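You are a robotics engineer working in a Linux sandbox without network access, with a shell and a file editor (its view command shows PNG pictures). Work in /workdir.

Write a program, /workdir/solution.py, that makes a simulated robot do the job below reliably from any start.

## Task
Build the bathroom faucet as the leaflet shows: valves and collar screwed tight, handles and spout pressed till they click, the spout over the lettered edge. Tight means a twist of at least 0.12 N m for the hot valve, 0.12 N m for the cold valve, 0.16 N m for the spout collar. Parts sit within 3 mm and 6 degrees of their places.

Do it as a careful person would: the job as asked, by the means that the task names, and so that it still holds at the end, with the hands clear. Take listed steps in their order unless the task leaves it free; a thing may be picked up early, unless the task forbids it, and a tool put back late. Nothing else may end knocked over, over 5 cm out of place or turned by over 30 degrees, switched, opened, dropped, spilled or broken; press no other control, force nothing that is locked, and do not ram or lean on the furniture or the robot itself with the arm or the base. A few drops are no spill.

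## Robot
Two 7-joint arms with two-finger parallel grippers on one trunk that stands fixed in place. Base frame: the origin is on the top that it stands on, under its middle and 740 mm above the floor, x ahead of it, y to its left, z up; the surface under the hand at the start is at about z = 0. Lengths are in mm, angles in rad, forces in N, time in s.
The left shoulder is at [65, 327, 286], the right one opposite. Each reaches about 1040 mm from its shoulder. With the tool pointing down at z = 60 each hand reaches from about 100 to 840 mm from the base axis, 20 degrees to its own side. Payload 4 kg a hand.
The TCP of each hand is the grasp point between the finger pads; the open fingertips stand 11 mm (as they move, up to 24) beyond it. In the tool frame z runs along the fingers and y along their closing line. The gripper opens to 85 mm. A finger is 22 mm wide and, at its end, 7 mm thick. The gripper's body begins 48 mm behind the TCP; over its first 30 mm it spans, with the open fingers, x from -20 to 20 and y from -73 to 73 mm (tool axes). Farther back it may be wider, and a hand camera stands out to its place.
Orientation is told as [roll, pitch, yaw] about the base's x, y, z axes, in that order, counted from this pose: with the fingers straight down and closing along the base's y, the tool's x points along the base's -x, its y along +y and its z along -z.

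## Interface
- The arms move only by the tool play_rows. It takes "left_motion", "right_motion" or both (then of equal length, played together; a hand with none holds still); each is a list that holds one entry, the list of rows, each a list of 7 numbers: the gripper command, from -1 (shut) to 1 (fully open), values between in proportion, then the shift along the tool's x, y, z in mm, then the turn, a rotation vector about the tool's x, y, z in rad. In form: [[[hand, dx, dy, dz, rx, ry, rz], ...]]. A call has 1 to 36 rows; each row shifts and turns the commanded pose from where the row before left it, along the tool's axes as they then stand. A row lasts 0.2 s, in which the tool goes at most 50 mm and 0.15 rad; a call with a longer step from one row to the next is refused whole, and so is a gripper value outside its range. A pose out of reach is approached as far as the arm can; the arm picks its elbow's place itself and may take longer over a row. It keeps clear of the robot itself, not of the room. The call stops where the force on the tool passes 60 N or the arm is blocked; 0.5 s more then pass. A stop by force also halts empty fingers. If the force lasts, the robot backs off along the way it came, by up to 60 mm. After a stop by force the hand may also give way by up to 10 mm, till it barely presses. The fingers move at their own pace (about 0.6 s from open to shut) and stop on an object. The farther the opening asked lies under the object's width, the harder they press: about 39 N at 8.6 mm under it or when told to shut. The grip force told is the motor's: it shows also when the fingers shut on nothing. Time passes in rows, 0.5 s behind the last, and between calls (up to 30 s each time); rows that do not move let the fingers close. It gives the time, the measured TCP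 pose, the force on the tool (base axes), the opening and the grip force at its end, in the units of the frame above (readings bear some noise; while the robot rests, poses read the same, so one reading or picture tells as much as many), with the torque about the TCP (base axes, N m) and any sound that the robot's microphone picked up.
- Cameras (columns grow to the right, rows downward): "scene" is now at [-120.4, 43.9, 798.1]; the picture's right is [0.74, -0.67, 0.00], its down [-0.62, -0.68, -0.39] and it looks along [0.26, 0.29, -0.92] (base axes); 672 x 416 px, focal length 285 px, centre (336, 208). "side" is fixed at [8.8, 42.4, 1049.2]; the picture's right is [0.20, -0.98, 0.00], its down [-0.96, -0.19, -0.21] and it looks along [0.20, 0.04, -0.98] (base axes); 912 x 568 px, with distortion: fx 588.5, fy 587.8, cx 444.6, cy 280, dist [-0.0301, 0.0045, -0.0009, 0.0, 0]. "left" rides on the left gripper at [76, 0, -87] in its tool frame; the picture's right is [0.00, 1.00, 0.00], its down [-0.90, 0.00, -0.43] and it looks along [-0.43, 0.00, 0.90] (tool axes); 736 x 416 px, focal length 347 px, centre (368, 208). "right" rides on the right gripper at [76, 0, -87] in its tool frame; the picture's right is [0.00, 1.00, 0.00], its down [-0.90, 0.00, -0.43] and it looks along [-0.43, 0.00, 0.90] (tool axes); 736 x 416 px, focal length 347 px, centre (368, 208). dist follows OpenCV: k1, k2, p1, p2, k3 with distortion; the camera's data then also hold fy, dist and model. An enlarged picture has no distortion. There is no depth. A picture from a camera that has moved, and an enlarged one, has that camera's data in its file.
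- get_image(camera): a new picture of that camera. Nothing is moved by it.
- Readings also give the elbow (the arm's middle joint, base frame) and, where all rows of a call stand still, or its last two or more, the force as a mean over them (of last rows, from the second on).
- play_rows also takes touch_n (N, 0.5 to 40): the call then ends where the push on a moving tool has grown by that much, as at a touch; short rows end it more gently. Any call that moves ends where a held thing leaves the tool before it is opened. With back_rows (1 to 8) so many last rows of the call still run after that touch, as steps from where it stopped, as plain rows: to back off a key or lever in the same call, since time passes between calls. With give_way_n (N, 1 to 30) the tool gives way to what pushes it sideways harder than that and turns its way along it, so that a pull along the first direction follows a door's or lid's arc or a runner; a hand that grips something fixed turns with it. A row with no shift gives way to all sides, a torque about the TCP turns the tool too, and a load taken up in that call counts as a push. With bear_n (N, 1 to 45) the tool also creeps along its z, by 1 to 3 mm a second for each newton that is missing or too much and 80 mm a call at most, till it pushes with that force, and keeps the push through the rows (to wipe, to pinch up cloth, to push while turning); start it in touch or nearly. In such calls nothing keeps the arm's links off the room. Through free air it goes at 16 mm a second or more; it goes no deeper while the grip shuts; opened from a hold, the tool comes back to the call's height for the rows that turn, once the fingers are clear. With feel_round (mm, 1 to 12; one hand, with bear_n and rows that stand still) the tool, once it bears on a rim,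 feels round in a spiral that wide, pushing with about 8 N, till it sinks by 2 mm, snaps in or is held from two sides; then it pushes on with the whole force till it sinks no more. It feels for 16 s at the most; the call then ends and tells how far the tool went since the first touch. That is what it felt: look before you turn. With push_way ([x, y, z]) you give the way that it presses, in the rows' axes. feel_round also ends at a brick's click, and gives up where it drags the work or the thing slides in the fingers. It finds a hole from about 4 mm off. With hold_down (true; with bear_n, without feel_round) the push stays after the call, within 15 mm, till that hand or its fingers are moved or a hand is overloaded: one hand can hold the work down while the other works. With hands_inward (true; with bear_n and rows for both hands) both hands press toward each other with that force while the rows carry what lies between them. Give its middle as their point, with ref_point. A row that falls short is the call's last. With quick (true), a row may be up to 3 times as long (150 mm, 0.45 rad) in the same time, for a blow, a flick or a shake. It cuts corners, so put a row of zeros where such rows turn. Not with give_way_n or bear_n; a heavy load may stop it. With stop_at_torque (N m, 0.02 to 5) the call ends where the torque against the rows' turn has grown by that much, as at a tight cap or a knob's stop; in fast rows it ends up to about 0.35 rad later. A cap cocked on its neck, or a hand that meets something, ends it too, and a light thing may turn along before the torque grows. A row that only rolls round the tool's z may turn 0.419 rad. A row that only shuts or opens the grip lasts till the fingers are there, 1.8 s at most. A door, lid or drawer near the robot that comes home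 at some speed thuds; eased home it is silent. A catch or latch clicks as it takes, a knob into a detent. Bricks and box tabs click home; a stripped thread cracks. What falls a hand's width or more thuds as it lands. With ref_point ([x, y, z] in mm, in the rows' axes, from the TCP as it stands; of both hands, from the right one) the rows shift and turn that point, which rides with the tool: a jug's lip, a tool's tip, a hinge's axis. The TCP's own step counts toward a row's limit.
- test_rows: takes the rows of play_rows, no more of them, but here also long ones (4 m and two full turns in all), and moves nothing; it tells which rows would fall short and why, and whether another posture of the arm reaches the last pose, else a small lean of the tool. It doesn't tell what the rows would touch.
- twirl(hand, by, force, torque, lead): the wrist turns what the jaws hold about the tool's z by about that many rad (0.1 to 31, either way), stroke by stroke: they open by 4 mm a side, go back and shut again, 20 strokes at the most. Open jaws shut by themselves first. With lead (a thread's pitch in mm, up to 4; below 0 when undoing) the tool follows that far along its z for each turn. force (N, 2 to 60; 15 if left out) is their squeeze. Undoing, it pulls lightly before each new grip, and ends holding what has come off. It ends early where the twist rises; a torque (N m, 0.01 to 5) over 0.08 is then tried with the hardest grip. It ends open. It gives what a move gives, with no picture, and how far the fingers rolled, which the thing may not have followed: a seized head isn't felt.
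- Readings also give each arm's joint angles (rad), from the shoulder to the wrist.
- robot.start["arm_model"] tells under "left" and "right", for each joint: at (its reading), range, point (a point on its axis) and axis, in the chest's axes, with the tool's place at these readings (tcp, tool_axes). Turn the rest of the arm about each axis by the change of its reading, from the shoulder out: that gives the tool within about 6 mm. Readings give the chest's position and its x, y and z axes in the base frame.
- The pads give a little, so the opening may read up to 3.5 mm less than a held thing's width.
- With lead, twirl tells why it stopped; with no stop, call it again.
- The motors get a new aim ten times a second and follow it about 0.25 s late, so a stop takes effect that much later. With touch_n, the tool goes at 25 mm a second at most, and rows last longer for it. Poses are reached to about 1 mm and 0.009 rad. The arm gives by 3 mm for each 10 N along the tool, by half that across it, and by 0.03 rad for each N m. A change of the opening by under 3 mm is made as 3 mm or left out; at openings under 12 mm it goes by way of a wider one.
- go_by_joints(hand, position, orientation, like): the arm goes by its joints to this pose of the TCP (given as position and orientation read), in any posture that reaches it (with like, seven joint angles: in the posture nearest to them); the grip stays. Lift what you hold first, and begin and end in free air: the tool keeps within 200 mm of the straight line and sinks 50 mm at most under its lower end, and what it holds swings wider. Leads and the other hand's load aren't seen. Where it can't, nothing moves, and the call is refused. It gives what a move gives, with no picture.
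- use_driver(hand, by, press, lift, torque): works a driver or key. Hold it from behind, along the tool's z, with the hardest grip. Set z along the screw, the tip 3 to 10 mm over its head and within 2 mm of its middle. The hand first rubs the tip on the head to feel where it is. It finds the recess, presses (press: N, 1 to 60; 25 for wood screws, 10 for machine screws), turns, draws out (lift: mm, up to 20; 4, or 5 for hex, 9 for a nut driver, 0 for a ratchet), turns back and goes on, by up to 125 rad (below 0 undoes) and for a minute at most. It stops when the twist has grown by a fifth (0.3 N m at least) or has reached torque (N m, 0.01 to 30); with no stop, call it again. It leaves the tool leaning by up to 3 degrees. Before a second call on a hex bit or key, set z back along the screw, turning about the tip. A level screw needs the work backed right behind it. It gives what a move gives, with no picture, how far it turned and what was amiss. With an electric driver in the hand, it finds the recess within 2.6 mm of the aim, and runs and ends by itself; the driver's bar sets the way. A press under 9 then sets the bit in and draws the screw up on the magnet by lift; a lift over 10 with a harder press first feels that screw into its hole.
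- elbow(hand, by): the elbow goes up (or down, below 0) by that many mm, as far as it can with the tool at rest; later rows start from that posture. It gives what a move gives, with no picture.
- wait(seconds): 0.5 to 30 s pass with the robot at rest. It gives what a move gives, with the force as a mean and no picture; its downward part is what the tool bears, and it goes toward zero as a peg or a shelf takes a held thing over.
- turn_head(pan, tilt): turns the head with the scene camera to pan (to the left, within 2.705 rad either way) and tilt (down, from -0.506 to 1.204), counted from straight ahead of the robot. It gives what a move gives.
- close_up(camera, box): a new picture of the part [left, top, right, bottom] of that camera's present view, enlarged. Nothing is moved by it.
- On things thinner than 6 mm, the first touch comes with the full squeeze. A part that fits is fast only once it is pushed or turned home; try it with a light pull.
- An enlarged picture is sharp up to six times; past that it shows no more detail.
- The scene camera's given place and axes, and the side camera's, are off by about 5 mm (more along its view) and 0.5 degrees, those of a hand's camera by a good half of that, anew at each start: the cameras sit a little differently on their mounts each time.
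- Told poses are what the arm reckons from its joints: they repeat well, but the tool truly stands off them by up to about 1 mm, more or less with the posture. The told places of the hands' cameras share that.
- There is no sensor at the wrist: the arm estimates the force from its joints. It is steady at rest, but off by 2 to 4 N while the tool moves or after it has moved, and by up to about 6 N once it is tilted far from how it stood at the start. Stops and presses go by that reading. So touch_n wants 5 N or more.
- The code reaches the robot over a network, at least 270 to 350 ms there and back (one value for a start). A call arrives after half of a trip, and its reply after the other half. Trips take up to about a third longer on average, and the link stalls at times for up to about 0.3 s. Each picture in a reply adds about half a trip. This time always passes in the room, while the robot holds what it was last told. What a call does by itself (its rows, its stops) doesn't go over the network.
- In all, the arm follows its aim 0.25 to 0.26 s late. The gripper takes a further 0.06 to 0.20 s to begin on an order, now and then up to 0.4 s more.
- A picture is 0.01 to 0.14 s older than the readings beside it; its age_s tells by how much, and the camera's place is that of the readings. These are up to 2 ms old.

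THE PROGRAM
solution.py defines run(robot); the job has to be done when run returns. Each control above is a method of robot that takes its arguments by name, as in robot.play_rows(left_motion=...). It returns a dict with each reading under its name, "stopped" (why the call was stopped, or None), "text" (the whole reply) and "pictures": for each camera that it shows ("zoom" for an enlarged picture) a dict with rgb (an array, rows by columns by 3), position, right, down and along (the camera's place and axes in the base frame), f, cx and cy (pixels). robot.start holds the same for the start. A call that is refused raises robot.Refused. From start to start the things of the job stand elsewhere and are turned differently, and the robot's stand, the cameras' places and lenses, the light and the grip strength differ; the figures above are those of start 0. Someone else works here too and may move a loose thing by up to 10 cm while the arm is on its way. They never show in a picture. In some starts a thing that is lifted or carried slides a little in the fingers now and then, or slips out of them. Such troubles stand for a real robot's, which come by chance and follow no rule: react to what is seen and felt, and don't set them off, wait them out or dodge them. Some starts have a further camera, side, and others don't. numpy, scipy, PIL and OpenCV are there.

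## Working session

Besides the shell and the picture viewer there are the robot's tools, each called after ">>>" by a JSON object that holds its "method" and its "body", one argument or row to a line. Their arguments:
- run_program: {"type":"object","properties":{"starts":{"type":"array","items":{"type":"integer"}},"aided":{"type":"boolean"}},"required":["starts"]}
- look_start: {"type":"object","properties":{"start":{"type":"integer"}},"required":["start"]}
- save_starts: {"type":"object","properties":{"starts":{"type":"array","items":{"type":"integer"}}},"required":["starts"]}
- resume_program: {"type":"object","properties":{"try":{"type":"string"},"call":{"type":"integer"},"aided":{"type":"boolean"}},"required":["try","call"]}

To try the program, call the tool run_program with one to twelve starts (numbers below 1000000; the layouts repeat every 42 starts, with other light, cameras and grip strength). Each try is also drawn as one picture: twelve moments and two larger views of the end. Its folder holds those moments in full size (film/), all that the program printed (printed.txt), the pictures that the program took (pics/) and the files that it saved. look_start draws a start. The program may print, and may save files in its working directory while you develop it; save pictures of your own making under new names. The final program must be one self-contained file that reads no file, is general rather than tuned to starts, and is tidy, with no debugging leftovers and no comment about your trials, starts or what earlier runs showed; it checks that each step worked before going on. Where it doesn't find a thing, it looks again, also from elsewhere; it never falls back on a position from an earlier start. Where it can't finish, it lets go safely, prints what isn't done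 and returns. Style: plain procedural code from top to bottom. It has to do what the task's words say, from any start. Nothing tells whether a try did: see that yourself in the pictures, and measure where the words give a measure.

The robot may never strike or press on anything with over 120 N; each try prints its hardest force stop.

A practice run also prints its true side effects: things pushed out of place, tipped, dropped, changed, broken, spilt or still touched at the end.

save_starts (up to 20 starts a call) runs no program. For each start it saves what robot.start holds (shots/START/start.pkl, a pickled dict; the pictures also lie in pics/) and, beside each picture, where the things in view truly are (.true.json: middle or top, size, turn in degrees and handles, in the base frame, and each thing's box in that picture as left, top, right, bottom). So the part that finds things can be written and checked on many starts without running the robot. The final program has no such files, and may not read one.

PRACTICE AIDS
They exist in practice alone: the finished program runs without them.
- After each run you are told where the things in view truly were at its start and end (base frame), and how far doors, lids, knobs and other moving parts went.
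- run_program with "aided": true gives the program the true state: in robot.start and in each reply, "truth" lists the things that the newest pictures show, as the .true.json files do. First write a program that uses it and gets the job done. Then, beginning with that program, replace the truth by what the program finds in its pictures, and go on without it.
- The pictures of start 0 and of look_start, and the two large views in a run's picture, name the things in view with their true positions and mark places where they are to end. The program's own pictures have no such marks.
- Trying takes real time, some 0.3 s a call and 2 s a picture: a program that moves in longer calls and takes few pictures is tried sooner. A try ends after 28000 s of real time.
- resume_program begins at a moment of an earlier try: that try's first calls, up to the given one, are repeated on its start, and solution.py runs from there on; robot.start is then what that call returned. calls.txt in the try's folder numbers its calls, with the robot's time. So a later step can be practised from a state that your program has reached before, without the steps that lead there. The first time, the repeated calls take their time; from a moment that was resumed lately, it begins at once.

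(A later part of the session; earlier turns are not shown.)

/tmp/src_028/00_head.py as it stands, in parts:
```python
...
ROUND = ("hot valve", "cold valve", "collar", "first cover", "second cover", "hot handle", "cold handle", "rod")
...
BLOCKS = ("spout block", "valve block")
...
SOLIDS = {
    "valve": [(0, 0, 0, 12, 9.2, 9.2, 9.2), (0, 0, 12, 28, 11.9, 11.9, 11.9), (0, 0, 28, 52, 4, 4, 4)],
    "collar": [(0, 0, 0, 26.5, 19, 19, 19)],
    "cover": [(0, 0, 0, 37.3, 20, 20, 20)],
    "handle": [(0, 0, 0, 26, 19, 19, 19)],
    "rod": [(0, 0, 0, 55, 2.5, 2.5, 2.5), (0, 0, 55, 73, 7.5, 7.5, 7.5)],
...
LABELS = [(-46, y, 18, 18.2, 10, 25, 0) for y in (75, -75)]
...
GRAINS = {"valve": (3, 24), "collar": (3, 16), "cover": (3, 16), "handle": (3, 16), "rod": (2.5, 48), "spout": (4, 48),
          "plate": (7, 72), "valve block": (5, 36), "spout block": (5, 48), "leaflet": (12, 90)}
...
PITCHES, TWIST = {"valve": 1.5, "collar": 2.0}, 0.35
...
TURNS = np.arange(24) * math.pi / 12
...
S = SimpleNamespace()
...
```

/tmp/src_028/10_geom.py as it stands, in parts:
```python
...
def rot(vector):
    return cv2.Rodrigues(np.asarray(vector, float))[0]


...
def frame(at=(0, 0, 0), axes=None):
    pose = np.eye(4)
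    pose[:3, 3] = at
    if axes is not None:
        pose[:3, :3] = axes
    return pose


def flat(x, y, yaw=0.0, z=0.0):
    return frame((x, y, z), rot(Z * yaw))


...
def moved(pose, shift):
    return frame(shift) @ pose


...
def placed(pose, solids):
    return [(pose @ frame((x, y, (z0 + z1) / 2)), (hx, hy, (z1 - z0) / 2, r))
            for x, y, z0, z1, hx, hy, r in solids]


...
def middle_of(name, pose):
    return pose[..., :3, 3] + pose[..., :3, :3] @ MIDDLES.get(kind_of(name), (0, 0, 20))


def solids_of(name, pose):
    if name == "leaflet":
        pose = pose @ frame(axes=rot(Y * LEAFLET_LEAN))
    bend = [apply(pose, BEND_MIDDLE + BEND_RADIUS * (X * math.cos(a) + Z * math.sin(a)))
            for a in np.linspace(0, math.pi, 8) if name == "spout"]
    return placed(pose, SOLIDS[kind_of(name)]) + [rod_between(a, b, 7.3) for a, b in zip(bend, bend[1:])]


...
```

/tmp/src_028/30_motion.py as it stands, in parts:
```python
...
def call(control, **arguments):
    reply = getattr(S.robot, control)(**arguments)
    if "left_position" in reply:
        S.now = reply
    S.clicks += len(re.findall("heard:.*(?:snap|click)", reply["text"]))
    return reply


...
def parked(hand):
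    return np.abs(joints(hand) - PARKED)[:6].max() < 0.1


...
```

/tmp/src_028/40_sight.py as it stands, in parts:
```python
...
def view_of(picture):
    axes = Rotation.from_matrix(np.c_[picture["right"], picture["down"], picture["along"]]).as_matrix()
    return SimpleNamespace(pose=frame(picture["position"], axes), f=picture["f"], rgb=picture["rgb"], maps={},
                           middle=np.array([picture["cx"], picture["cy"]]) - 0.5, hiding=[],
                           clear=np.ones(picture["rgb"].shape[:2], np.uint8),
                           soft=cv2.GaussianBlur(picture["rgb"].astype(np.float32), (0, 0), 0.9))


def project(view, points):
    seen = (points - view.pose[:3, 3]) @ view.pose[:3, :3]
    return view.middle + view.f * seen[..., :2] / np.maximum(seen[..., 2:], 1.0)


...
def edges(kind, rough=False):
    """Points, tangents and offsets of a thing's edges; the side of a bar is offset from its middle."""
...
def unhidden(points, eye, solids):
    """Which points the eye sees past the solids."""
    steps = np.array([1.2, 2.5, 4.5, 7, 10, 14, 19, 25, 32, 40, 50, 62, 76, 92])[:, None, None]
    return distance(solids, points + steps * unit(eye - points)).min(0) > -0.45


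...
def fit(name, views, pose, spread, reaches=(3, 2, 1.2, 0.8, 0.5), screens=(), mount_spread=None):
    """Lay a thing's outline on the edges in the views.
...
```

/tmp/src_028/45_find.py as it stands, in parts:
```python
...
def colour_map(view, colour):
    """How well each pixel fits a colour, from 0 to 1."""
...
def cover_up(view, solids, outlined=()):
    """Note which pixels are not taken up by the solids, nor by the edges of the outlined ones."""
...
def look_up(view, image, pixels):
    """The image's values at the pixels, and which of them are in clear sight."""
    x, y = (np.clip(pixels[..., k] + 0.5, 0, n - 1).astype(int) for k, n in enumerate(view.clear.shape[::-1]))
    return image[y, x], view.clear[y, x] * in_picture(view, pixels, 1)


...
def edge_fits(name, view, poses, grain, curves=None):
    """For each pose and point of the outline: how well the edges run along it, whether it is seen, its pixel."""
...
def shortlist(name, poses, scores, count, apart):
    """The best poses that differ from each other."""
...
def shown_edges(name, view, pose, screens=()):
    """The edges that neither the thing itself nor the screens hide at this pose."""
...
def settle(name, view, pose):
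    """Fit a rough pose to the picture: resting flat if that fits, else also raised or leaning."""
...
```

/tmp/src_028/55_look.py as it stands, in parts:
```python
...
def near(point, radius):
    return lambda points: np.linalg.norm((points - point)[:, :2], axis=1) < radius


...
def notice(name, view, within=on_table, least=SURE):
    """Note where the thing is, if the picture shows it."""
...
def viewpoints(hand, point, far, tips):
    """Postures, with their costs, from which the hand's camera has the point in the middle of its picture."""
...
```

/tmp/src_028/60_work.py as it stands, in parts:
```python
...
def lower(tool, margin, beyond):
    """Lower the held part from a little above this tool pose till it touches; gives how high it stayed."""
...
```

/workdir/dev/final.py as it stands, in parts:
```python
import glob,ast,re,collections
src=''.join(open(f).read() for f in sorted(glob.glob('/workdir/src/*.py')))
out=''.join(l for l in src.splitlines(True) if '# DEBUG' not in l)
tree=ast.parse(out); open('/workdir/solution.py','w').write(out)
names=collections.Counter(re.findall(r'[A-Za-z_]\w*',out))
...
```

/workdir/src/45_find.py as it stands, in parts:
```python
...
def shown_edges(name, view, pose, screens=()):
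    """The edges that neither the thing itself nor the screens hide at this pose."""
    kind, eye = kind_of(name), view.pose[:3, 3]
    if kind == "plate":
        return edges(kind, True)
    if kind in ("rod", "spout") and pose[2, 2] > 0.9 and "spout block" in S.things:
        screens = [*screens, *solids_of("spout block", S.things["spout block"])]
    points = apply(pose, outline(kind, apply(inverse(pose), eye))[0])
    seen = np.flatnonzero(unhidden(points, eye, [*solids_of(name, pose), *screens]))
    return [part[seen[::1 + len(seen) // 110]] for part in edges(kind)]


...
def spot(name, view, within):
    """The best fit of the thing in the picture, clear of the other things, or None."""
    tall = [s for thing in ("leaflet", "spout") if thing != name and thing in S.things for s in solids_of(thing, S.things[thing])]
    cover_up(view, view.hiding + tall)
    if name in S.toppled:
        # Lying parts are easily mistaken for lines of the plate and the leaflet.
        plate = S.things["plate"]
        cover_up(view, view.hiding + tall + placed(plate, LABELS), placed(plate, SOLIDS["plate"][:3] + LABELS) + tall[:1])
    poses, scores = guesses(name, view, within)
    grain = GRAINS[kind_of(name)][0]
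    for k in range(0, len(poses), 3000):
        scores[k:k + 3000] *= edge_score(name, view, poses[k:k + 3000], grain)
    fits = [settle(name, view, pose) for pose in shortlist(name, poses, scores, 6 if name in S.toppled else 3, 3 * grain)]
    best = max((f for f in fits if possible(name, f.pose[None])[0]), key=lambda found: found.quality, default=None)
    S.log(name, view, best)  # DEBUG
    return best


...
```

```bash
cd /workdir; sed -n 1610,1970p solution.py; cd dev; python3 final.py
```

```text
    point = middle_of(name, seat(name, SEATS[name].rest))
    for hand in itertools.chain([hand], (look_at(point, 230, 3 * k, (-0.1, 0.1, 0.9)) for k in range(3))):
        if hand and seated(name, snap(hand, point, 80 if name == "spout" else 45)):
            return inverse(S.things["plate"]) @ S.things[name]
    lose(name, point)
    return None


# ---------------------------------------------------------------- handling the parts

def withdraw(hand, by=HOVER):
    glide(hand, backed(S.aim[hand], by))


def lose(name, where):
    """Note that a part has left the jaws or its place, and may lie anyhow."""
    S.things.pop(name, None)
    S.held, S.last_seen[name] = None, where
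    S.toppled.add(name)


def check_load():
    """Make sure that the part is still between the jaws."""
    held = S.held
    if opening(held.hand) < held.grip.width - 7:
        lose(held.name, tool_pose(held.hand)[:3, 3])
        raise Trouble(f"the {held.name} has slipped out")


def come_down(hand, goal, touch=10):
    """Bring the tool gently to a pose along its own axis; tells whether it got there."""
    glide(hand, backed(goal, 32))
    glide(hand, goal, touch_n=touch)
    return gap(tool_pose(hand), goal)[0] < 4


def go_over(name, way, width):
    """Bring a hand over a loose part and look at it again; tells whether it lies about as it did."""
    planned, hand = S.things[name], way.hand
    spare = tool_clearance(way.above[None], hand_balls(width), surroundings(hand, name))[0]
    set_opening(hand, width + np.clip(spare, 0, 15))
    go(way)
    return (look_closer(hand, name) and angle_between(S.things[name][:3, 2], planned[:3, 2]) < 0.3
            and np.linalg.norm(middle_of(name, S.things[name]) - middle_of(name, planned)) < 25)


def take(name, way):
    """Go over the part, look again, grip it and lift it; tells whether it lay as the pick was planned."""
    pick, hand = way.pick, way.pick.hand
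    if not go_over(name, pick, pick.grip.width + JAW_ROOM):
        return False
    pose = S.things[name]
    grip, bar = holds(name, pose)[:pick.hold + 1][-1]
    closing = max((c for group in closings(name, bar) for c in group), key=lambda c: c @ pick.at[:3, 1])
    grasp = grasp_of(grip, bar, closing, pick.lean)
    if gap(grasp, pick.at)[1] > 0.3 or not best_posture(
            hand, [backed(grasp), grasp], hand_balls(pick.grip.width + JAW_ROOM - 2), surroundings(hand, name)):
        return False
    set_opening(hand, pick.grip.width + JAW_ROOM)
    glide(hand, backed(grasp))
    if come_down(hand, grasp):
        set_opening(hand, 0)
        if -5 < opening(hand) - pick.grip.width < 2.5:
            aside = apply(inverse(tool_pose(hand)) @ bar, Z * grip.height)[1]
            S.held = SimpleNamespace(hand=hand, name=name, grip=grip, rests=way.rests,
                                     in_tool=in_grasp(name, pose, tool_pose(hand) @ frame(Y * aside)))
            del S.things[name]
            glide(hand, moved(S.aim[hand], Z * lift_for(name)))
            check_load()
            return True
        set_opening(hand, pick.grip.width + JAW_ROOM)
    withdraw(hand)
    S.misses.append((name, middle_of(name, pose)))
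    lose(name, middle_of(name, pose))
    raise Trouble(f"the jaws missed the {name}")


def let_go():
    """Open the jaws a little and draw the hand back."""
    held, S.held = S.held, None
    S.things[held.name] = tool_pose(held.hand) @ held.in_tool
    S.last_seen[held.name] = middle_of(held.name, S.things[held.name])
    set_opening(held.hand, held.grip.width + JAW_ROOM)
    withdraw(held.hand)


def lower(tool, margin, beyond):
    """Lower the held part from a little above this tool pose till it touches; gives how high it stayed."""
    hand = S.held.hand
    glide(hand, moved(tool, Z * margin))
    check_load()
    glide(hand, moved(tool, -Z * beyond), touch_n=6)
    check_load()
    return tool_pose(hand)[2, 3] - tool[2, 3]


def put_aside(choices):
    """Put the held part down on the table, at the first of the rests that the arm can get to."""
    held = S.held
    for poses in choices:
        place = set_down(held.name, held, moved(np.array(poses), 5 * Z), 40)
        if place:
            go(place)
            lower(place.at, 10, 9)
            S.toppled.add(held.name)
            return let_go()
    raise Trouble(f"there is no place to put the {held.name} down")


def insert(name):
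    """Bring the held part into its place till it rests, and let go; tells whether it went in."""
    held, heights = S.held, SEATS[name]
    hand, depth, place = held.hand, heights.entry - heights.rest, None
    for attempt in range(5):
        poses, rise = seat_poses(name)
        place = place or set_down(name, held, poses, rise)
        if not place:
            return False
        go(place)
        check_load()
        sight_load(attempt > 1)
        sight_plate(hand, name)
        tool = min(np.array(seat_poses(name)[0]) @ inverse(held.in_tool), key=lambda pose: gap(pose, place.at)[1])
        if gap(tool, place.at)[1] > 0.12:
            place = None
            continue
        glide(hand, moved(tool, Z * rise))
        high = lower(tool, depth + 5, 8)
        if high > min(depth / 2, 6) and attempt and abs(high - depth) < 4:
            play(hand, [[-1, 0, 0, 0, 0, 0, 0]] * 2, bear_n=8, feel_round=4, push_way=(-S.aim[hand][2, :3]).tolist())
            check_load()
            high = lower(moved(S.aim[hand], Z * (tool[2, 3] - S.aim[hand][2, 3])), S.aim[hand][2, 3] - tool[2, 3] + 1, 8)
        if -6 < high <= min(depth / 2, 6):
            let_go()
            return True
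        glide(hand, moved(S.aim[hand], Z * (rise - high)))
        check_load()
    return False


def drag(name):
    """Slide a part that the jaws can't get at toward free table, with the shut fingertips on its top."""
    def top():
        points = apply(S.things[name], (0, 0, GRIPS[kind_of(name)].height)) + np.outer(np.arange(40), Z)
        return points[distance(solids_of(name, S.things[name]), points) <= 0][-1]

    point = top()
    for shift, lean in itertools.product(drag_shifts(name, S.things[name])[:6], (0, 0.3, 0.6)):
        axes = [rot(Z * a) @ TOOL_DOWN @ rot(Y * s * lean) for a in TURNS[::2] for s in {1, -1 if lean else 1}]
        tools = [frame(point - fingertip(0) * each[:, 2], each) for each in axes]
        way = either_hand(name, [[backed(tool), tool, moved(tool, shift)] for tool in tools], hand_balls(2))
        if way:
            break
    else:
        raise Trouble(f"no hand can get at the {name}")
    hand = way.hand
    if not go_over(name, way, 45):
        return
    at = moved(way.at, top() - point)
    set_opening(hand, 0)
    glide(hand, backed(at), backed(at, 14))
    glide(hand, backed(at, -6), touch_n=6)
    glide(hand, moved(S.aim[hand], shift), step=4, bear_n=7, give_way_n=15)
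    withdraw(hand)
    S.things[name] = moved(S.things[name], 0.7 * shift)
    set_opening(hand, 50)
    look_closer(hand, name)


def fetch(name):
    """One go at taking the part, so that it can go to its place or else to a better rest."""
    pose = locate(name)
    if in_place(name):
        return
    first, second = (way_by_rest, straight_way) if misses_at(name, pose) else (straight_way, way_by_rest)
    way = first(name, pose) or second(name, pose)
    if way:
        take(name, way)
    else:
        drag(name)


def deliver(name):
    """Bring the held part to its place; where that can't be done, put it down to take it anew."""
    held = S.held
    check_load()
    if not held.rests and insert(name):
        sight_seat(held.hand, name)
    else:
        put_aside(itertools.chain(held.rests, rests(name)))


def stand_over(name, paths, width):
    """Bring a hand over the part in its place; gives the hand and its path, laid on the plate as seen from there."""
    before = S.things["plate"]
    way = either_hand(name, paths, hand_balls(width))
    if not way:
        return None
    set_opening(way.hand, width)
    go(way)
    sight_plate(way.hand, name)
    way.path = S.things["plate"] @ inverse(before) @ way.path
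    return way


def screw(name):
    """Turn a valve or the collar in, stroke by stroke, till the twist is there twice running."""
    heights, grip, pitch = SEATS[name], GRIPS[kind_of(name)], PITCHES[kind_of(name)]
    home = seat(name, heights.home + 4)
    tools = [grasp_of(grip, home, rot(Z * a) @ home[:3, 1], 0) for a in TURNS]
    for steps in (8, 4, 2) if kind_of(name) == "valve" else (8, 6, 4, 2):
        paths = [[backed(tool, 50)] + [tool @ flat(0, 0, a) for a in TURNS[:steps + 1]] for tool in tools]
        way = stand_over(name, paths, grip.width + 17)
        if way:
            break
    else:
        raise Trouble(f"no hand can turn the {name}")
    hand, bottom, stops = way.hand, way.path[1], 0
    rise = np.clip(S.things[name][2, 3] - heights.home, 0, heights.rest - heights.home + 1)
    if not come_down(hand, backed(bottom, rise)):
        withdraw(hand, 45)
        raise Trouble(f"the jaws can't get round the {name}")
    for _ in range(int(45 / TURNS[steps])):
        reply = call("twirl", hand=hand, by=float(TURNS[steps]), force=15, torque=TWIST, lead=pitch if rise > 0 else 0.01)
        rise = max(rise - pitch * abs(reply.get("fingers rolled", 0)) / (2 * math.pi), 0)
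        S.aim[hand], S.grip[hand] = tool_pose(hand), 2 * opening(hand) / FULL_WIDTH - 1
        stops = stops + 1 if "twist" in reply["text"] else 0
        tight = stops > (1 if abs(reply.get("fingers rolled", 0)) < 0.3 else 3)
        if tight or "hold nothing" in reply["text"]:
            break
        roll = rotvec(S.aim[hand][:3, :3].T @ bottom[:3, :3])[2]
        rows = [[S.grip[hand], 0, 0, 0, 0, 0, roll / 6]] * 6
        change = inverse(S.aim[hand] @ flat(0, 0, roll)) @ backed(bottom, rise)
        play(hand, rows + [[S.grip[hand], *change[:3, 3].tolist(), *rotvec(change[:3, :3]).tolist()]])
    withdraw(hand, 50)
    found = sight_seat(hand, name)
    return tight and found is not None and abs(found[2, 3] - heights.home) < 2.2


def press(hand):
    """Bear down ever harder till a click is heard."""
    before, still = S.clicks, [[-1, 0, 0, 0, 0, 0, 0]] * 8
    for push in (14, 24, 34, 45):
        if S.clicks == before:
            play(hand, still, bear_n=push, give_way_n=2)
    for _ in range(3):
        if S.clicks == before:
            play(hand, [[-1, 0, 0, 1.2, 0, 0, 0]] + still[:2])


def press_handle(name):
    """Press a handle home with the shut fingertips."""
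    top = seat(name, SEATS[name].home + SOLIDS["handle"][0][3] + fingertip(0))
    tools = [top @ frame(axes=rot(Z * a) @ TOOL_DOWN) for a in TURNS]
    way = stand_over(name, [[backed(tool, 20), tool] for tool in tools], 0)
    if not way:
        raise Trouble(f"no hand can press the {name}")
    glide(way.hand, backed(way.path[1], 10))
    glide(way.hand, way.path[1], touch_n=6)
    press(way.hand)
    withdraw(way.hand, 30)
    set_opening(way.hand, 60)
    sight_seat(way.hand, name)


def press_spout(clicked):
    """Take the spout from above, turn it over the lettered edge and press it home."""
    goal = seat("spout", SEATS["spout"].rest)
    askew = wrap(heading(S.things["spout"][:3, 0]) - heading(goal[:3, 0]))
    tools = [backed(grasp_of(GRIPS["spout"], goal, s * goal[:3, 1], 0), 16) for s in (1, -1)]
    paths = [[backed(tool @ flat(0, 0, -askew), 55), tool @ flat(0, 0, -askew), tool] for tool in tools]
    way = stand_over("spout", paths, GRIPS["spout"].width + JAW_ROOM + 8)
    if not way:
        raise Trouble("no hand can press the spout")
    hand = way.hand
    if come_down(hand, way.path[1]):
        set_opening(hand, 0)
        glide(hand, way.path[2], turn=0.05)
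        if not clicked:
            press(hand)
        glide(hand, backed(tool_pose(hand), 1))
        set_opening(hand, GRIPS["spout"].width + JAW_ROOM + 8)
    glide(hand, way.path[0] @ flat(0, 0, askew))
    return sight_seat(hand, "spout")


def fasten(name, clicks):
    """Finish a part that rests in its place; tells whether it is done.  `clicks` had been heard before it came."""
    kind = kind_of(name)
    if kind in PITCHES:
        return screw(name)
    if kind == "handle" and S.clicks == clicks:
        press_handle(name)
    if kind == "spout":
        found = press_spout(S.clicks > clicks)
        if found is None or abs(wrap(heading(-found[:3, 0]))) > 0.06:
            return False
    if kind == "rod":
        sight_seat(None, name)
    return in_place(name) and (kind in ("cover", "rod") or S.clicks > clicks)


def in_place(name):
    """Whether the part was last seen standing in its place."""
    if name not in S.things:
        return False
    found, heights = inverse(S.things["plate"]) @ S.things[name], SEATS[name]
    return (math.hypot(found[0, 3] - heights.x, found[1, 3] - heights.y) < 5 and found[2, 2] > 0.98
            and heights.home - 7 < found[2, 3] < heights.rest + 4)


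def install(name):
    """Bring a part to its place and fasten it, going on from whatever happens to it on the way."""
    clicks, last = S.clicks, "it is not fast"
    for attempt in range(30):
        S.chance = np.clip(0.25 * (attempt - 2), 0, 2)
        try:
            if not S.held and not in_place(name):
                fetch(name)
            if S.held:
                clicks = S.clicks
                deliver(name)
            if in_place(name) and fasten(name, clicks):
                return
        except (Trouble, S.robot.Refused) as trouble:
            last = trouble
    raise Trouble(f"the {name} could not be fitted ({last})")


def clear_hands():
    """Put down what is still held and take the arms away."""
    if S.held:
        with contextlib.suppress(Trouble, S.robot.Refused):
            put_aside(rests(S.held.name))
    if S.held:
        tool = S.aim[S.held.hand]
        glide(S.held.hand, moved(tool, -Z * tool[2, 3]), touch_n=6)
        let_go()
    for hand in HANDS if "wall" in S.things else ():
        with contextlib.suppress(Trouble, S.robot.Refused):
            park(hand)


def run(robot):
    begin(robot)
    try:
        survey()
        for name in PARTS:
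            install(name)
            S.done.append(name)
        if sight_seat(None, "rod") is None:
            S.done.remove("rod")
            install("rod")
        print("The faucet is built.")
    except (Trouble, robot.Refused) as trouble:
        print(f"Stopped: {trouble}. Not done: {', '.join(name for name in PARTS if name not in S.done)}.")
    clear_hands()
unused top: []
rare S attrs ['posts', 'head']
54 129     "spout end": [(0, 0, z, r) for z, r in ((2.2, 7.7), (9.3, 7.8), (16.4, 7.8), (29, 12), (35.8, 12), (37.8, 10), (37.8, 7.9))],
72 123     "handle": [("tint", 0, 0, 26, 13.5, 1), ("grey", 0, 0, 26, 5, 1), ("tint", 0, 0, 0, 12, -1), ("tint", 0, 0, 0, 8, -1)],
663 125         view = view_of(call("close_up", camera=camera, box=np.r_[middle - half, middle + half].tolist())["pictures"]["zoom"])
937 125         leaning = [turn @ frame(Z * 16, rot(Y * 1.12)) @ middle @ flat(0, 0, a) for turn in headings for a in (0, 0.35, 0.7)]
958 122             points = grain * np.unique(((eye + ways * (anchor[2] - eye[2]) / ways[:, 2:])[:, :2] / grain).round(), axis=0)
974 141     marks = poses[:, None, :3, 3] + np.array([(0, 0, 0), (0, 0, 30), (0, 30 * (name not in ROUND), 0)]) @ poses[:, :3, :3].transpose(0, 2, 1)
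1022 135     fits, seen, pixels = (part[0] for part in edge_fits(name, view, poses, 0.5 * GRAINS[kind][0], shown_edges(name, view, found.pose)))
1031 121         one, two = (look_up(view, colour_map(view, "table"), project(view, stem + s * aside))[0].mean() for s in (1, -1))
1066 130     tall = [s for thing in ("leaflet", "spout") if thing != name and thing in S.things for s in solids_of(thing, S.things[thing])]
1071 122         cover_up(view, view.hiding + tall + placed(plate, LABELS), placed(plate, SOLIDS["plate"][:3] + LABELS) + tall[:1])
1076 122     fits = [settle(name, view, pose) for pose in shortlist(name, poses, scores, 6 if name in S.toppled else 3, 3 * grain)]
1083 122     return sum(np.linalg.norm(middle_of(name, poses) - place, axis=-1) < 20 for thing, place in S.misses if thing == name)
1334 122     return sorted((name for name in (*BLOCKS, "spout", *ROUND) if name not in S.things), key=lambda name: "cover" in name)
1342 126         if not (name == "rod" and "spout block" in S.things and notice(name, view, near(S.things["spout block"][:3, 3], 60))):
1409 132     options = [SimpleNamespace(hand=hand, posture=posture, cost=cost + 0.5 * parked(hand) + (chance + S.chance) * S.random.random())
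1462 124         round_it = sorted((posture for posture, _ in viewpoints(hand, point, far, (0, 0.3, -0.3, 0.5))), key=lambda q: q[6])
1571 121     found = fit("plate", [cover_up(view, view.hiding)], known, (1.5, 1.5, 0.7, 0, 0, 0.004), (2, 1.2, 0.8, 0.5), screens)
1741 121             high = lower(moved(S.aim[hand], Z * (tool[2, 3] - S.aim[hand][2, 3])), S.aim[hand][2, 3] - tool[2, 3] + 1, 8)
1833 122         reply = call("twirl", hand=hand, by=float(TURNS[steps]), force=15, torque=TWIST, lead=pitch if rise > 0 else 0.01)
1966 lines
```

```bash
cd /workdir/dev; cat ed.py; cat > /tmp/polish.py <<'EOF'
import glob
files=sorted(glob.glob('/workdir/src/*.py'))
texts={f:open(f).read() for f in files}
def rep(old,new):
    hits=[f for f in files if old in texts[f]]
    assert len(hits)==1 and texts[hits[0]].count(old)==1,(old,hits)
    texts[hits[0]]=texts[hits[0]].replace(old,new)
rep('''    "spout end": [(0, 0, z, r) for z, r in ((2.2, 7.7), (9.3, 7.8), (16.4, 7.8), (29, 12), (35.8, 12), (37.8, 10), (37.8, 7.9))],
''','''    "spout end": [(0, 0, z, r) for z, r in ((2.2, 7.7), (9.3, 7.8), (16.4, 7.8), (29, 12), (35.8, 12), (37.8, 10),
                                            (37.8, 7.9))],
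''')
rep('''    "handle": [("tint", 0, 0, 26, 13.5, 1), ("grey", 0, 0, 26, 5, 1), ("tint", 0, 0, 0, 12, -1), ("tint", 0, 0, 0, 8, -1)],
''','''    "handle": [("tint", 0, 0, 26, 13.5, 1), ("grey", 0, 0, 26, 5, 1),
               ("tint", 0, 0, 0, 12, -1), ("tint", 0, 0, 0, 8, -1)],
''')
rep('''        view = view_of(call("close_up", camera=camera, box=np.r_[middle - half, middle + half].tolist())["pictures"]["zoom"])
''','''        box = np.r_[middle - half, middle + half].tolist()
        view = view_of(call("close_up", camera=camera, box=box)["pictures"]["zoom"])
''')
rep('''        leaning = [turn @ frame(Z * 16, rot(Y * 1.12)) @ middle @ flat(0, 0, a) for turn in headings for a in (0, 0.35, 0.7)]
        return [flat(0, 0, a) for a in (0, 0.35, 0.7)] * toppled + lying + leaning
''','''        rolls = [flat(0, 0, a) for a in (0, 0.35, 0.7)]
        leaning = [turn @ frame(Z * 16, rot(Y * 1.12)) @ middle @ roll for turn in headings for roll in rolls]
        return rolls * toppled + lying + leaning
''')
rep('''            points = grain * np.unique(((eye + ways * (anchor[2] - eye[2]) / ways[:, 2:])[:, :2] / grain).round(), axis=0)
''','''            points = eye + ways * (anchor[2] - eye[2]) / ways[:, 2:]
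            points = grain * np.unique((points[:, :2] / grain).round(), axis=0)
''')
rep('''    marks = poses[:, None, :3, 3] + np.array([(0, 0, 0), (0, 0, 30), (0, 30 * (name not in ROUND), 0)]) @ poses[:, :3, :3].transpose(0, 2, 1)
''','''    marks = np.array([(0, 0, 0), (0, 0, 30), (0, 30 * (name not in ROUND), 0)])
    marks = poses[:, None, :3, 3] + marks @ poses[:, :3, :3].transpose(0, 2, 1)
''')
rep('''    fits, seen, pixels = (part[0] for part in edge_fits(name, view, poses, 0.5 * GRAINS[kind][0], shown_edges(name, view, found.pose)))
''','''    curves = shown_edges(name, view, found.pose)
    fits, seen, pixels = (part[0] for part in edge_fits(name, view, poses, 0.5 * GRAINS[kind][0], curves))
''')
rep('''        one, two = (look_up(view, colour_map(view, "table"), project(view, stem + s * aside))[0].mean() for s in (1, -1))
''','''        ground = colour_map(view, "table")
        one, two = (look_up(view, ground, project(view, stem + s * aside))[0].mean() for s in (1, -1))
''')
rep('''    tall = [s for thing in ("leaflet", "spout") if thing != name and thing in S.things for s in solids_of(thing, S.things[thing])]
''','''    tall = [s for thing in ("leaflet", "spout") if thing != name and thing in S.things
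            for s in solids_of(thing, S.things[thing])]
''')
rep('''        plate = S.things["plate"]
        cover_up(view, view.hiding + tall + placed(plate, LABELS), placed(plate, SOLIDS["plate"][:3] + LABELS) + tall[:1])
''','''        labels, slabs = (placed(S.things["plate"], solids) for solids in (LABELS, SOLIDS["plate"][:3]))
        cover_up(view, view.hiding + tall + labels, slabs + labels + tall[:1])
''')
rep('''    fits = [settle(name, view, pose) for pose in shortlist(name, poses, scores, 6 if name in S.toppled else 3, 3 * grain)]
''','''    count = 6 if name in S.toppled else 3
    fits = [settle(name, view, pose) for pose in shortlist(name, poses, scores, count, 3 * grain)]
''')
rep('''    return sum(np.linalg.norm(middle_of(name, poses) - place, axis=-1) < 20 for thing, place in S.misses if thing == name)
''','''    middles = middle_of(name, poses)
    return sum(np.linalg.norm(middles - place, axis=-1) < 20 for thing, place in S.misses if thing == name)
''')
rep('''    return sorted((name for name in (*BLOCKS, "spout", *ROUND) if name not in S.things), key=lambda name: "cover" in name)
''','''    names = [name for name in (*BLOCKS, "spout", *ROUND) if name not in S.things]
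    return sorted(names, key=lambda name: "cover" in name)
''')
rep('''        if not (name == "rod" and "spout block" in S.things and notice(name, view, near(S.things["spout block"][:3, 3], 60))):
''','''        by_block = name == "rod" and "spout block" in S.things
        if not (by_block and notice(name, view, near(S.things["spout block"][:3, 3], 60))):
''')
rep('''    options = [SimpleNamespace(hand=hand, posture=posture, cost=cost + 0.5 * parked(hand) + (chance + S.chance) * S.random.random())
''','''    options = [SimpleNamespace(hand=hand, posture=posture,
                               cost=cost + 0.5 * parked(hand) + (chance + S.chance) * S.random.random())
''')
rep('''        round_it = sorted((posture for posture, _ in viewpoints(hand, point, far, (0, 0.3, -0.3, 0.5))), key=lambda q: q[6])
''','''        round_it = sorted((q for q, _ in viewpoints(hand, point, far, (0, 0.3, -0.3, 0.5))), key=lambda q: q[6])
''')
rep('''    found = fit("plate", [cover_up(view, view.hiding)], known, (1.5, 1.5, 0.7, 0, 0, 0.004), (2, 1.2, 0.8, 0.5), screens)
''','''    cover_up(view, view.hiding)
    found = fit("plate", [view], known, (1.5, 1.5, 0.7, 0, 0, 0.004), (2, 1.2, 0.8, 0.5), screens)
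''')
rep('''            high = lower(moved(S.aim[hand], Z * (tool[2, 3] - S.aim[hand][2, 3])), S.aim[hand][2, 3] - tool[2, 3] + 1, 8)
''','''            high = S.aim[hand][2, 3] - tool[2, 3]
            high = lower(moved(S.aim[hand], -Z * high), high + 1, 8)
''')
rep('''        reply = call("twirl", hand=hand, by=float(TURNS[steps]), force=15, torque=TWIST, lead=pitch if rise > 0 else 0.01)
''','''        lead = pitch if rise > 0 else 0.01
        reply = call("twirl", hand=hand, by=float(TURNS[steps]), force=15, torque=TWIST, lead=lead)
''')
rep('''    seen = np.flatnonzero(unhidden(points, eye, [*solids_of(name, pose), *screens]))
    return [part[seen[::1 + len(seen) // 110]] for part in edges(kind)]
''','''    seen = unhidden(points, eye, [*solids_of(name, pose), *screens])
    seen[0] |= not seen.any()
    return [part[seen][::1 + seen.sum() // 110] for part in edges(kind)]
''')
for f in files: open(f,'w').write(texts[f])
EOF
python3 /tmp/polish.py && python3 final.py; grep -n -B3 -A3 "DEBUG" ../src/*.py | grep -n -A4 -B4 "return best" | head -60
```

```text
import os
os.chdir('/workdir')
def sub(p, pairs):
    s=open(p).read()
    for a,b in pairs:
        assert a in s, (p,a)
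        s=s.replace(a,b,1)
    open(p,'w').write(s)
def block(p, start, end, new):
    s=open(p).read(); i=s.index(start); j=s.index(end,i+1) if end else len(s); open(p,'w').write(s[:i]+new+s[j:])
unused top: []
rare S attrs ['posts', 'head']
1984 lines
31-../src/45_find.py-250-            for each in [pose] + shortlist(name, poses, scores, 12, 2)]
32-../src/45_find.py-251-    best = max(fits, key=lambda found: found.match + 0.04 * (found is fits[0]))
33-../src/45_find.py:252:    S.log(name, view, judge(name, view, best))  # DEBUG
34-../src/45_find.py:253:    say("    track", name, np.array([f.match for f in fits[:6]]), round(best.match, 2), best.pose[:3, 3] - pose[:3, 3], rotvec(best.pose[:3, :3] @ pose[:3, :3].T))  # DEBUG
35:../src/45_find.py-254-    return best
36-../src/45_find.py-255-
37-../src/45_find.py-256-
38---
39-../src/45_find.py-270-    count = 6 if name in S.toppled else 3
40-../src/45_find.py-271-    fits = [settle(name, view, pose) for pose in shortlist(name, poses, scores, count, 3 * grain)]
41-../src/45_find.py-272-    best = max((f for f in fits if possible(name, f.pose[None])[0]), key=lambda found: found.quality, default=None)
42-../src/45_find.py:273:    S.log(name, view, best)  # DEBUG
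43:../src/45_find.py-274-    return best
44-../src/45_find.py-275-
45-../src/45_find.py-276-
46---
47-../src/55_look.py-175-                views.append(snap(hand, point, 95))
```

```bash
cd /workdir; grep -n "DEBUG" src/*.py
```

```text
src/20_arm.py:250:    note("route", hand=hand, goal=goal, balls=balls, solids=solids)  # DEBUG
src/30_motion.py:109:                say("  POSTURE from", start, "like", posture, "got", joints(hand), splits)  # DEBUG
src/40_sight.py:52:    S.log(camera, view)  # DEBUG
src/40_sight.py:191:    S.trace = [(camera, apply(state(x)[0], match[0])) for camera, match in zip(state(x)[1], matches)]  # DEBUG
src/45_find.py:252:    S.log(name, view, judge(name, view, best))  # DEBUG
src/45_find.py:253:    say("    track", name, np.array([f.match for f in fits[:6]]), round(best.match, 2), best.pose[:3, 3] - pose[:3, 3], rotvec(best.pose[:3, :3] @ pose[:3, :3].T))  # DEBUG
src/45_find.py:273:    S.log(name, view, best)  # DEBUG
src/55_look.py:178:            say("calibrated", hand, len(views), found.match, found.mount[:3, 3], rotvec(found.mount[:3, :3]) * 1000, ps(found.pose), found.pose[:3, 3] - S.things["plate"][:3, 3])  # DEBUG
src/55_look.py:184:        say("NOT CALIBRATED", hand, far, len(views), found and found.match)  # DEBUG
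src/55_look.py:284:    S.log("plate", view, found)  # DEBUG
src/55_look.py:285:    say("  plate", found.match, found.pose[:3, 3] - known[:3, 3])  # DEBUG
src/55_look.py:315:    say("  seat", round(best.match, 2), round(best.edge, 2), round(best.colour, 2), ps(inverse(S.things["plate"]) @ best.pose))  # DEBUG
src/60_work.py:50:    say("  seen", ps(pose), "off", np.array(gap(grasp, pick.at)))  # DEBUG
src/60_work.py:124:        say("  lowered", round(high, 1), force(hand))  # DEBUG
src/60_work.py:128:            say("  felt", extra(S.now))  # DEBUG
src/60_work.py:155:    say("  drag", hand, shift, lean)  # DEBUG
src/60_work.py:176:    say(name, ps(pose), way and (way.pick.hand, way.pick.lean, not way.rests))  # DEBUG
src/60_work.py:220:    say("screw", hand, steps, rise)  # DEBUG
src/60_work.py:229:        say("   ", round(tool_pose(hand)[2, 3] - bottom[2, 3], 1), round(rise, 1), opening(hand), force(hand), reply.get("fingers rolled"), extra(reply), quiet=True)  # DEBUG
src/60_work.py:240:    say("  stops", stops, _)  # DEBUG
src/60_work.py:250:            say("    press", push, force(hand), S.now[hand + "_position"], extra(S.now))  # DEBUG
src/60_work.py:254:            say("    more", force(hand), S.now[hand + "_position"], extra(S.now))  # DEBUG
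src/60_work.py:333:            say("TROUBLE", name, trouble)  # DEBUG
src/60_work.py:355:        say("survey", missing(), S.table.ravel())  # DEBUG
```

```bash
cd /workdir/dev; python3 - <<'EOF'
s=open('final.py').read()
s=s.replace("tree=ast.parse(out);","out=re.sub(r'    best = (max\\(.*\\))\\n    return best\\n',r'    return \\1\\n',out)\ntree=ast.parse(out);")
open('final.py','w').write(s)
EOF
python3 final.py; grep -n "return max" ../solution.py; grep -n -i "debug\|say(\|S\.log\|open(" ../solution.py
```

```text
unused top: []
rare S attrs ['posts', 'head']
1982 lines
1059:    return max(fits, key=lambda found: found.quality)
1069:    return max(fits, key=lambda found: found.match + 0.04 * (found is fits[0]))
1087:    return max((f for f in fits if possible(name, f.pose[None])[0]), key=lambda found: found.quality, default=None)
```

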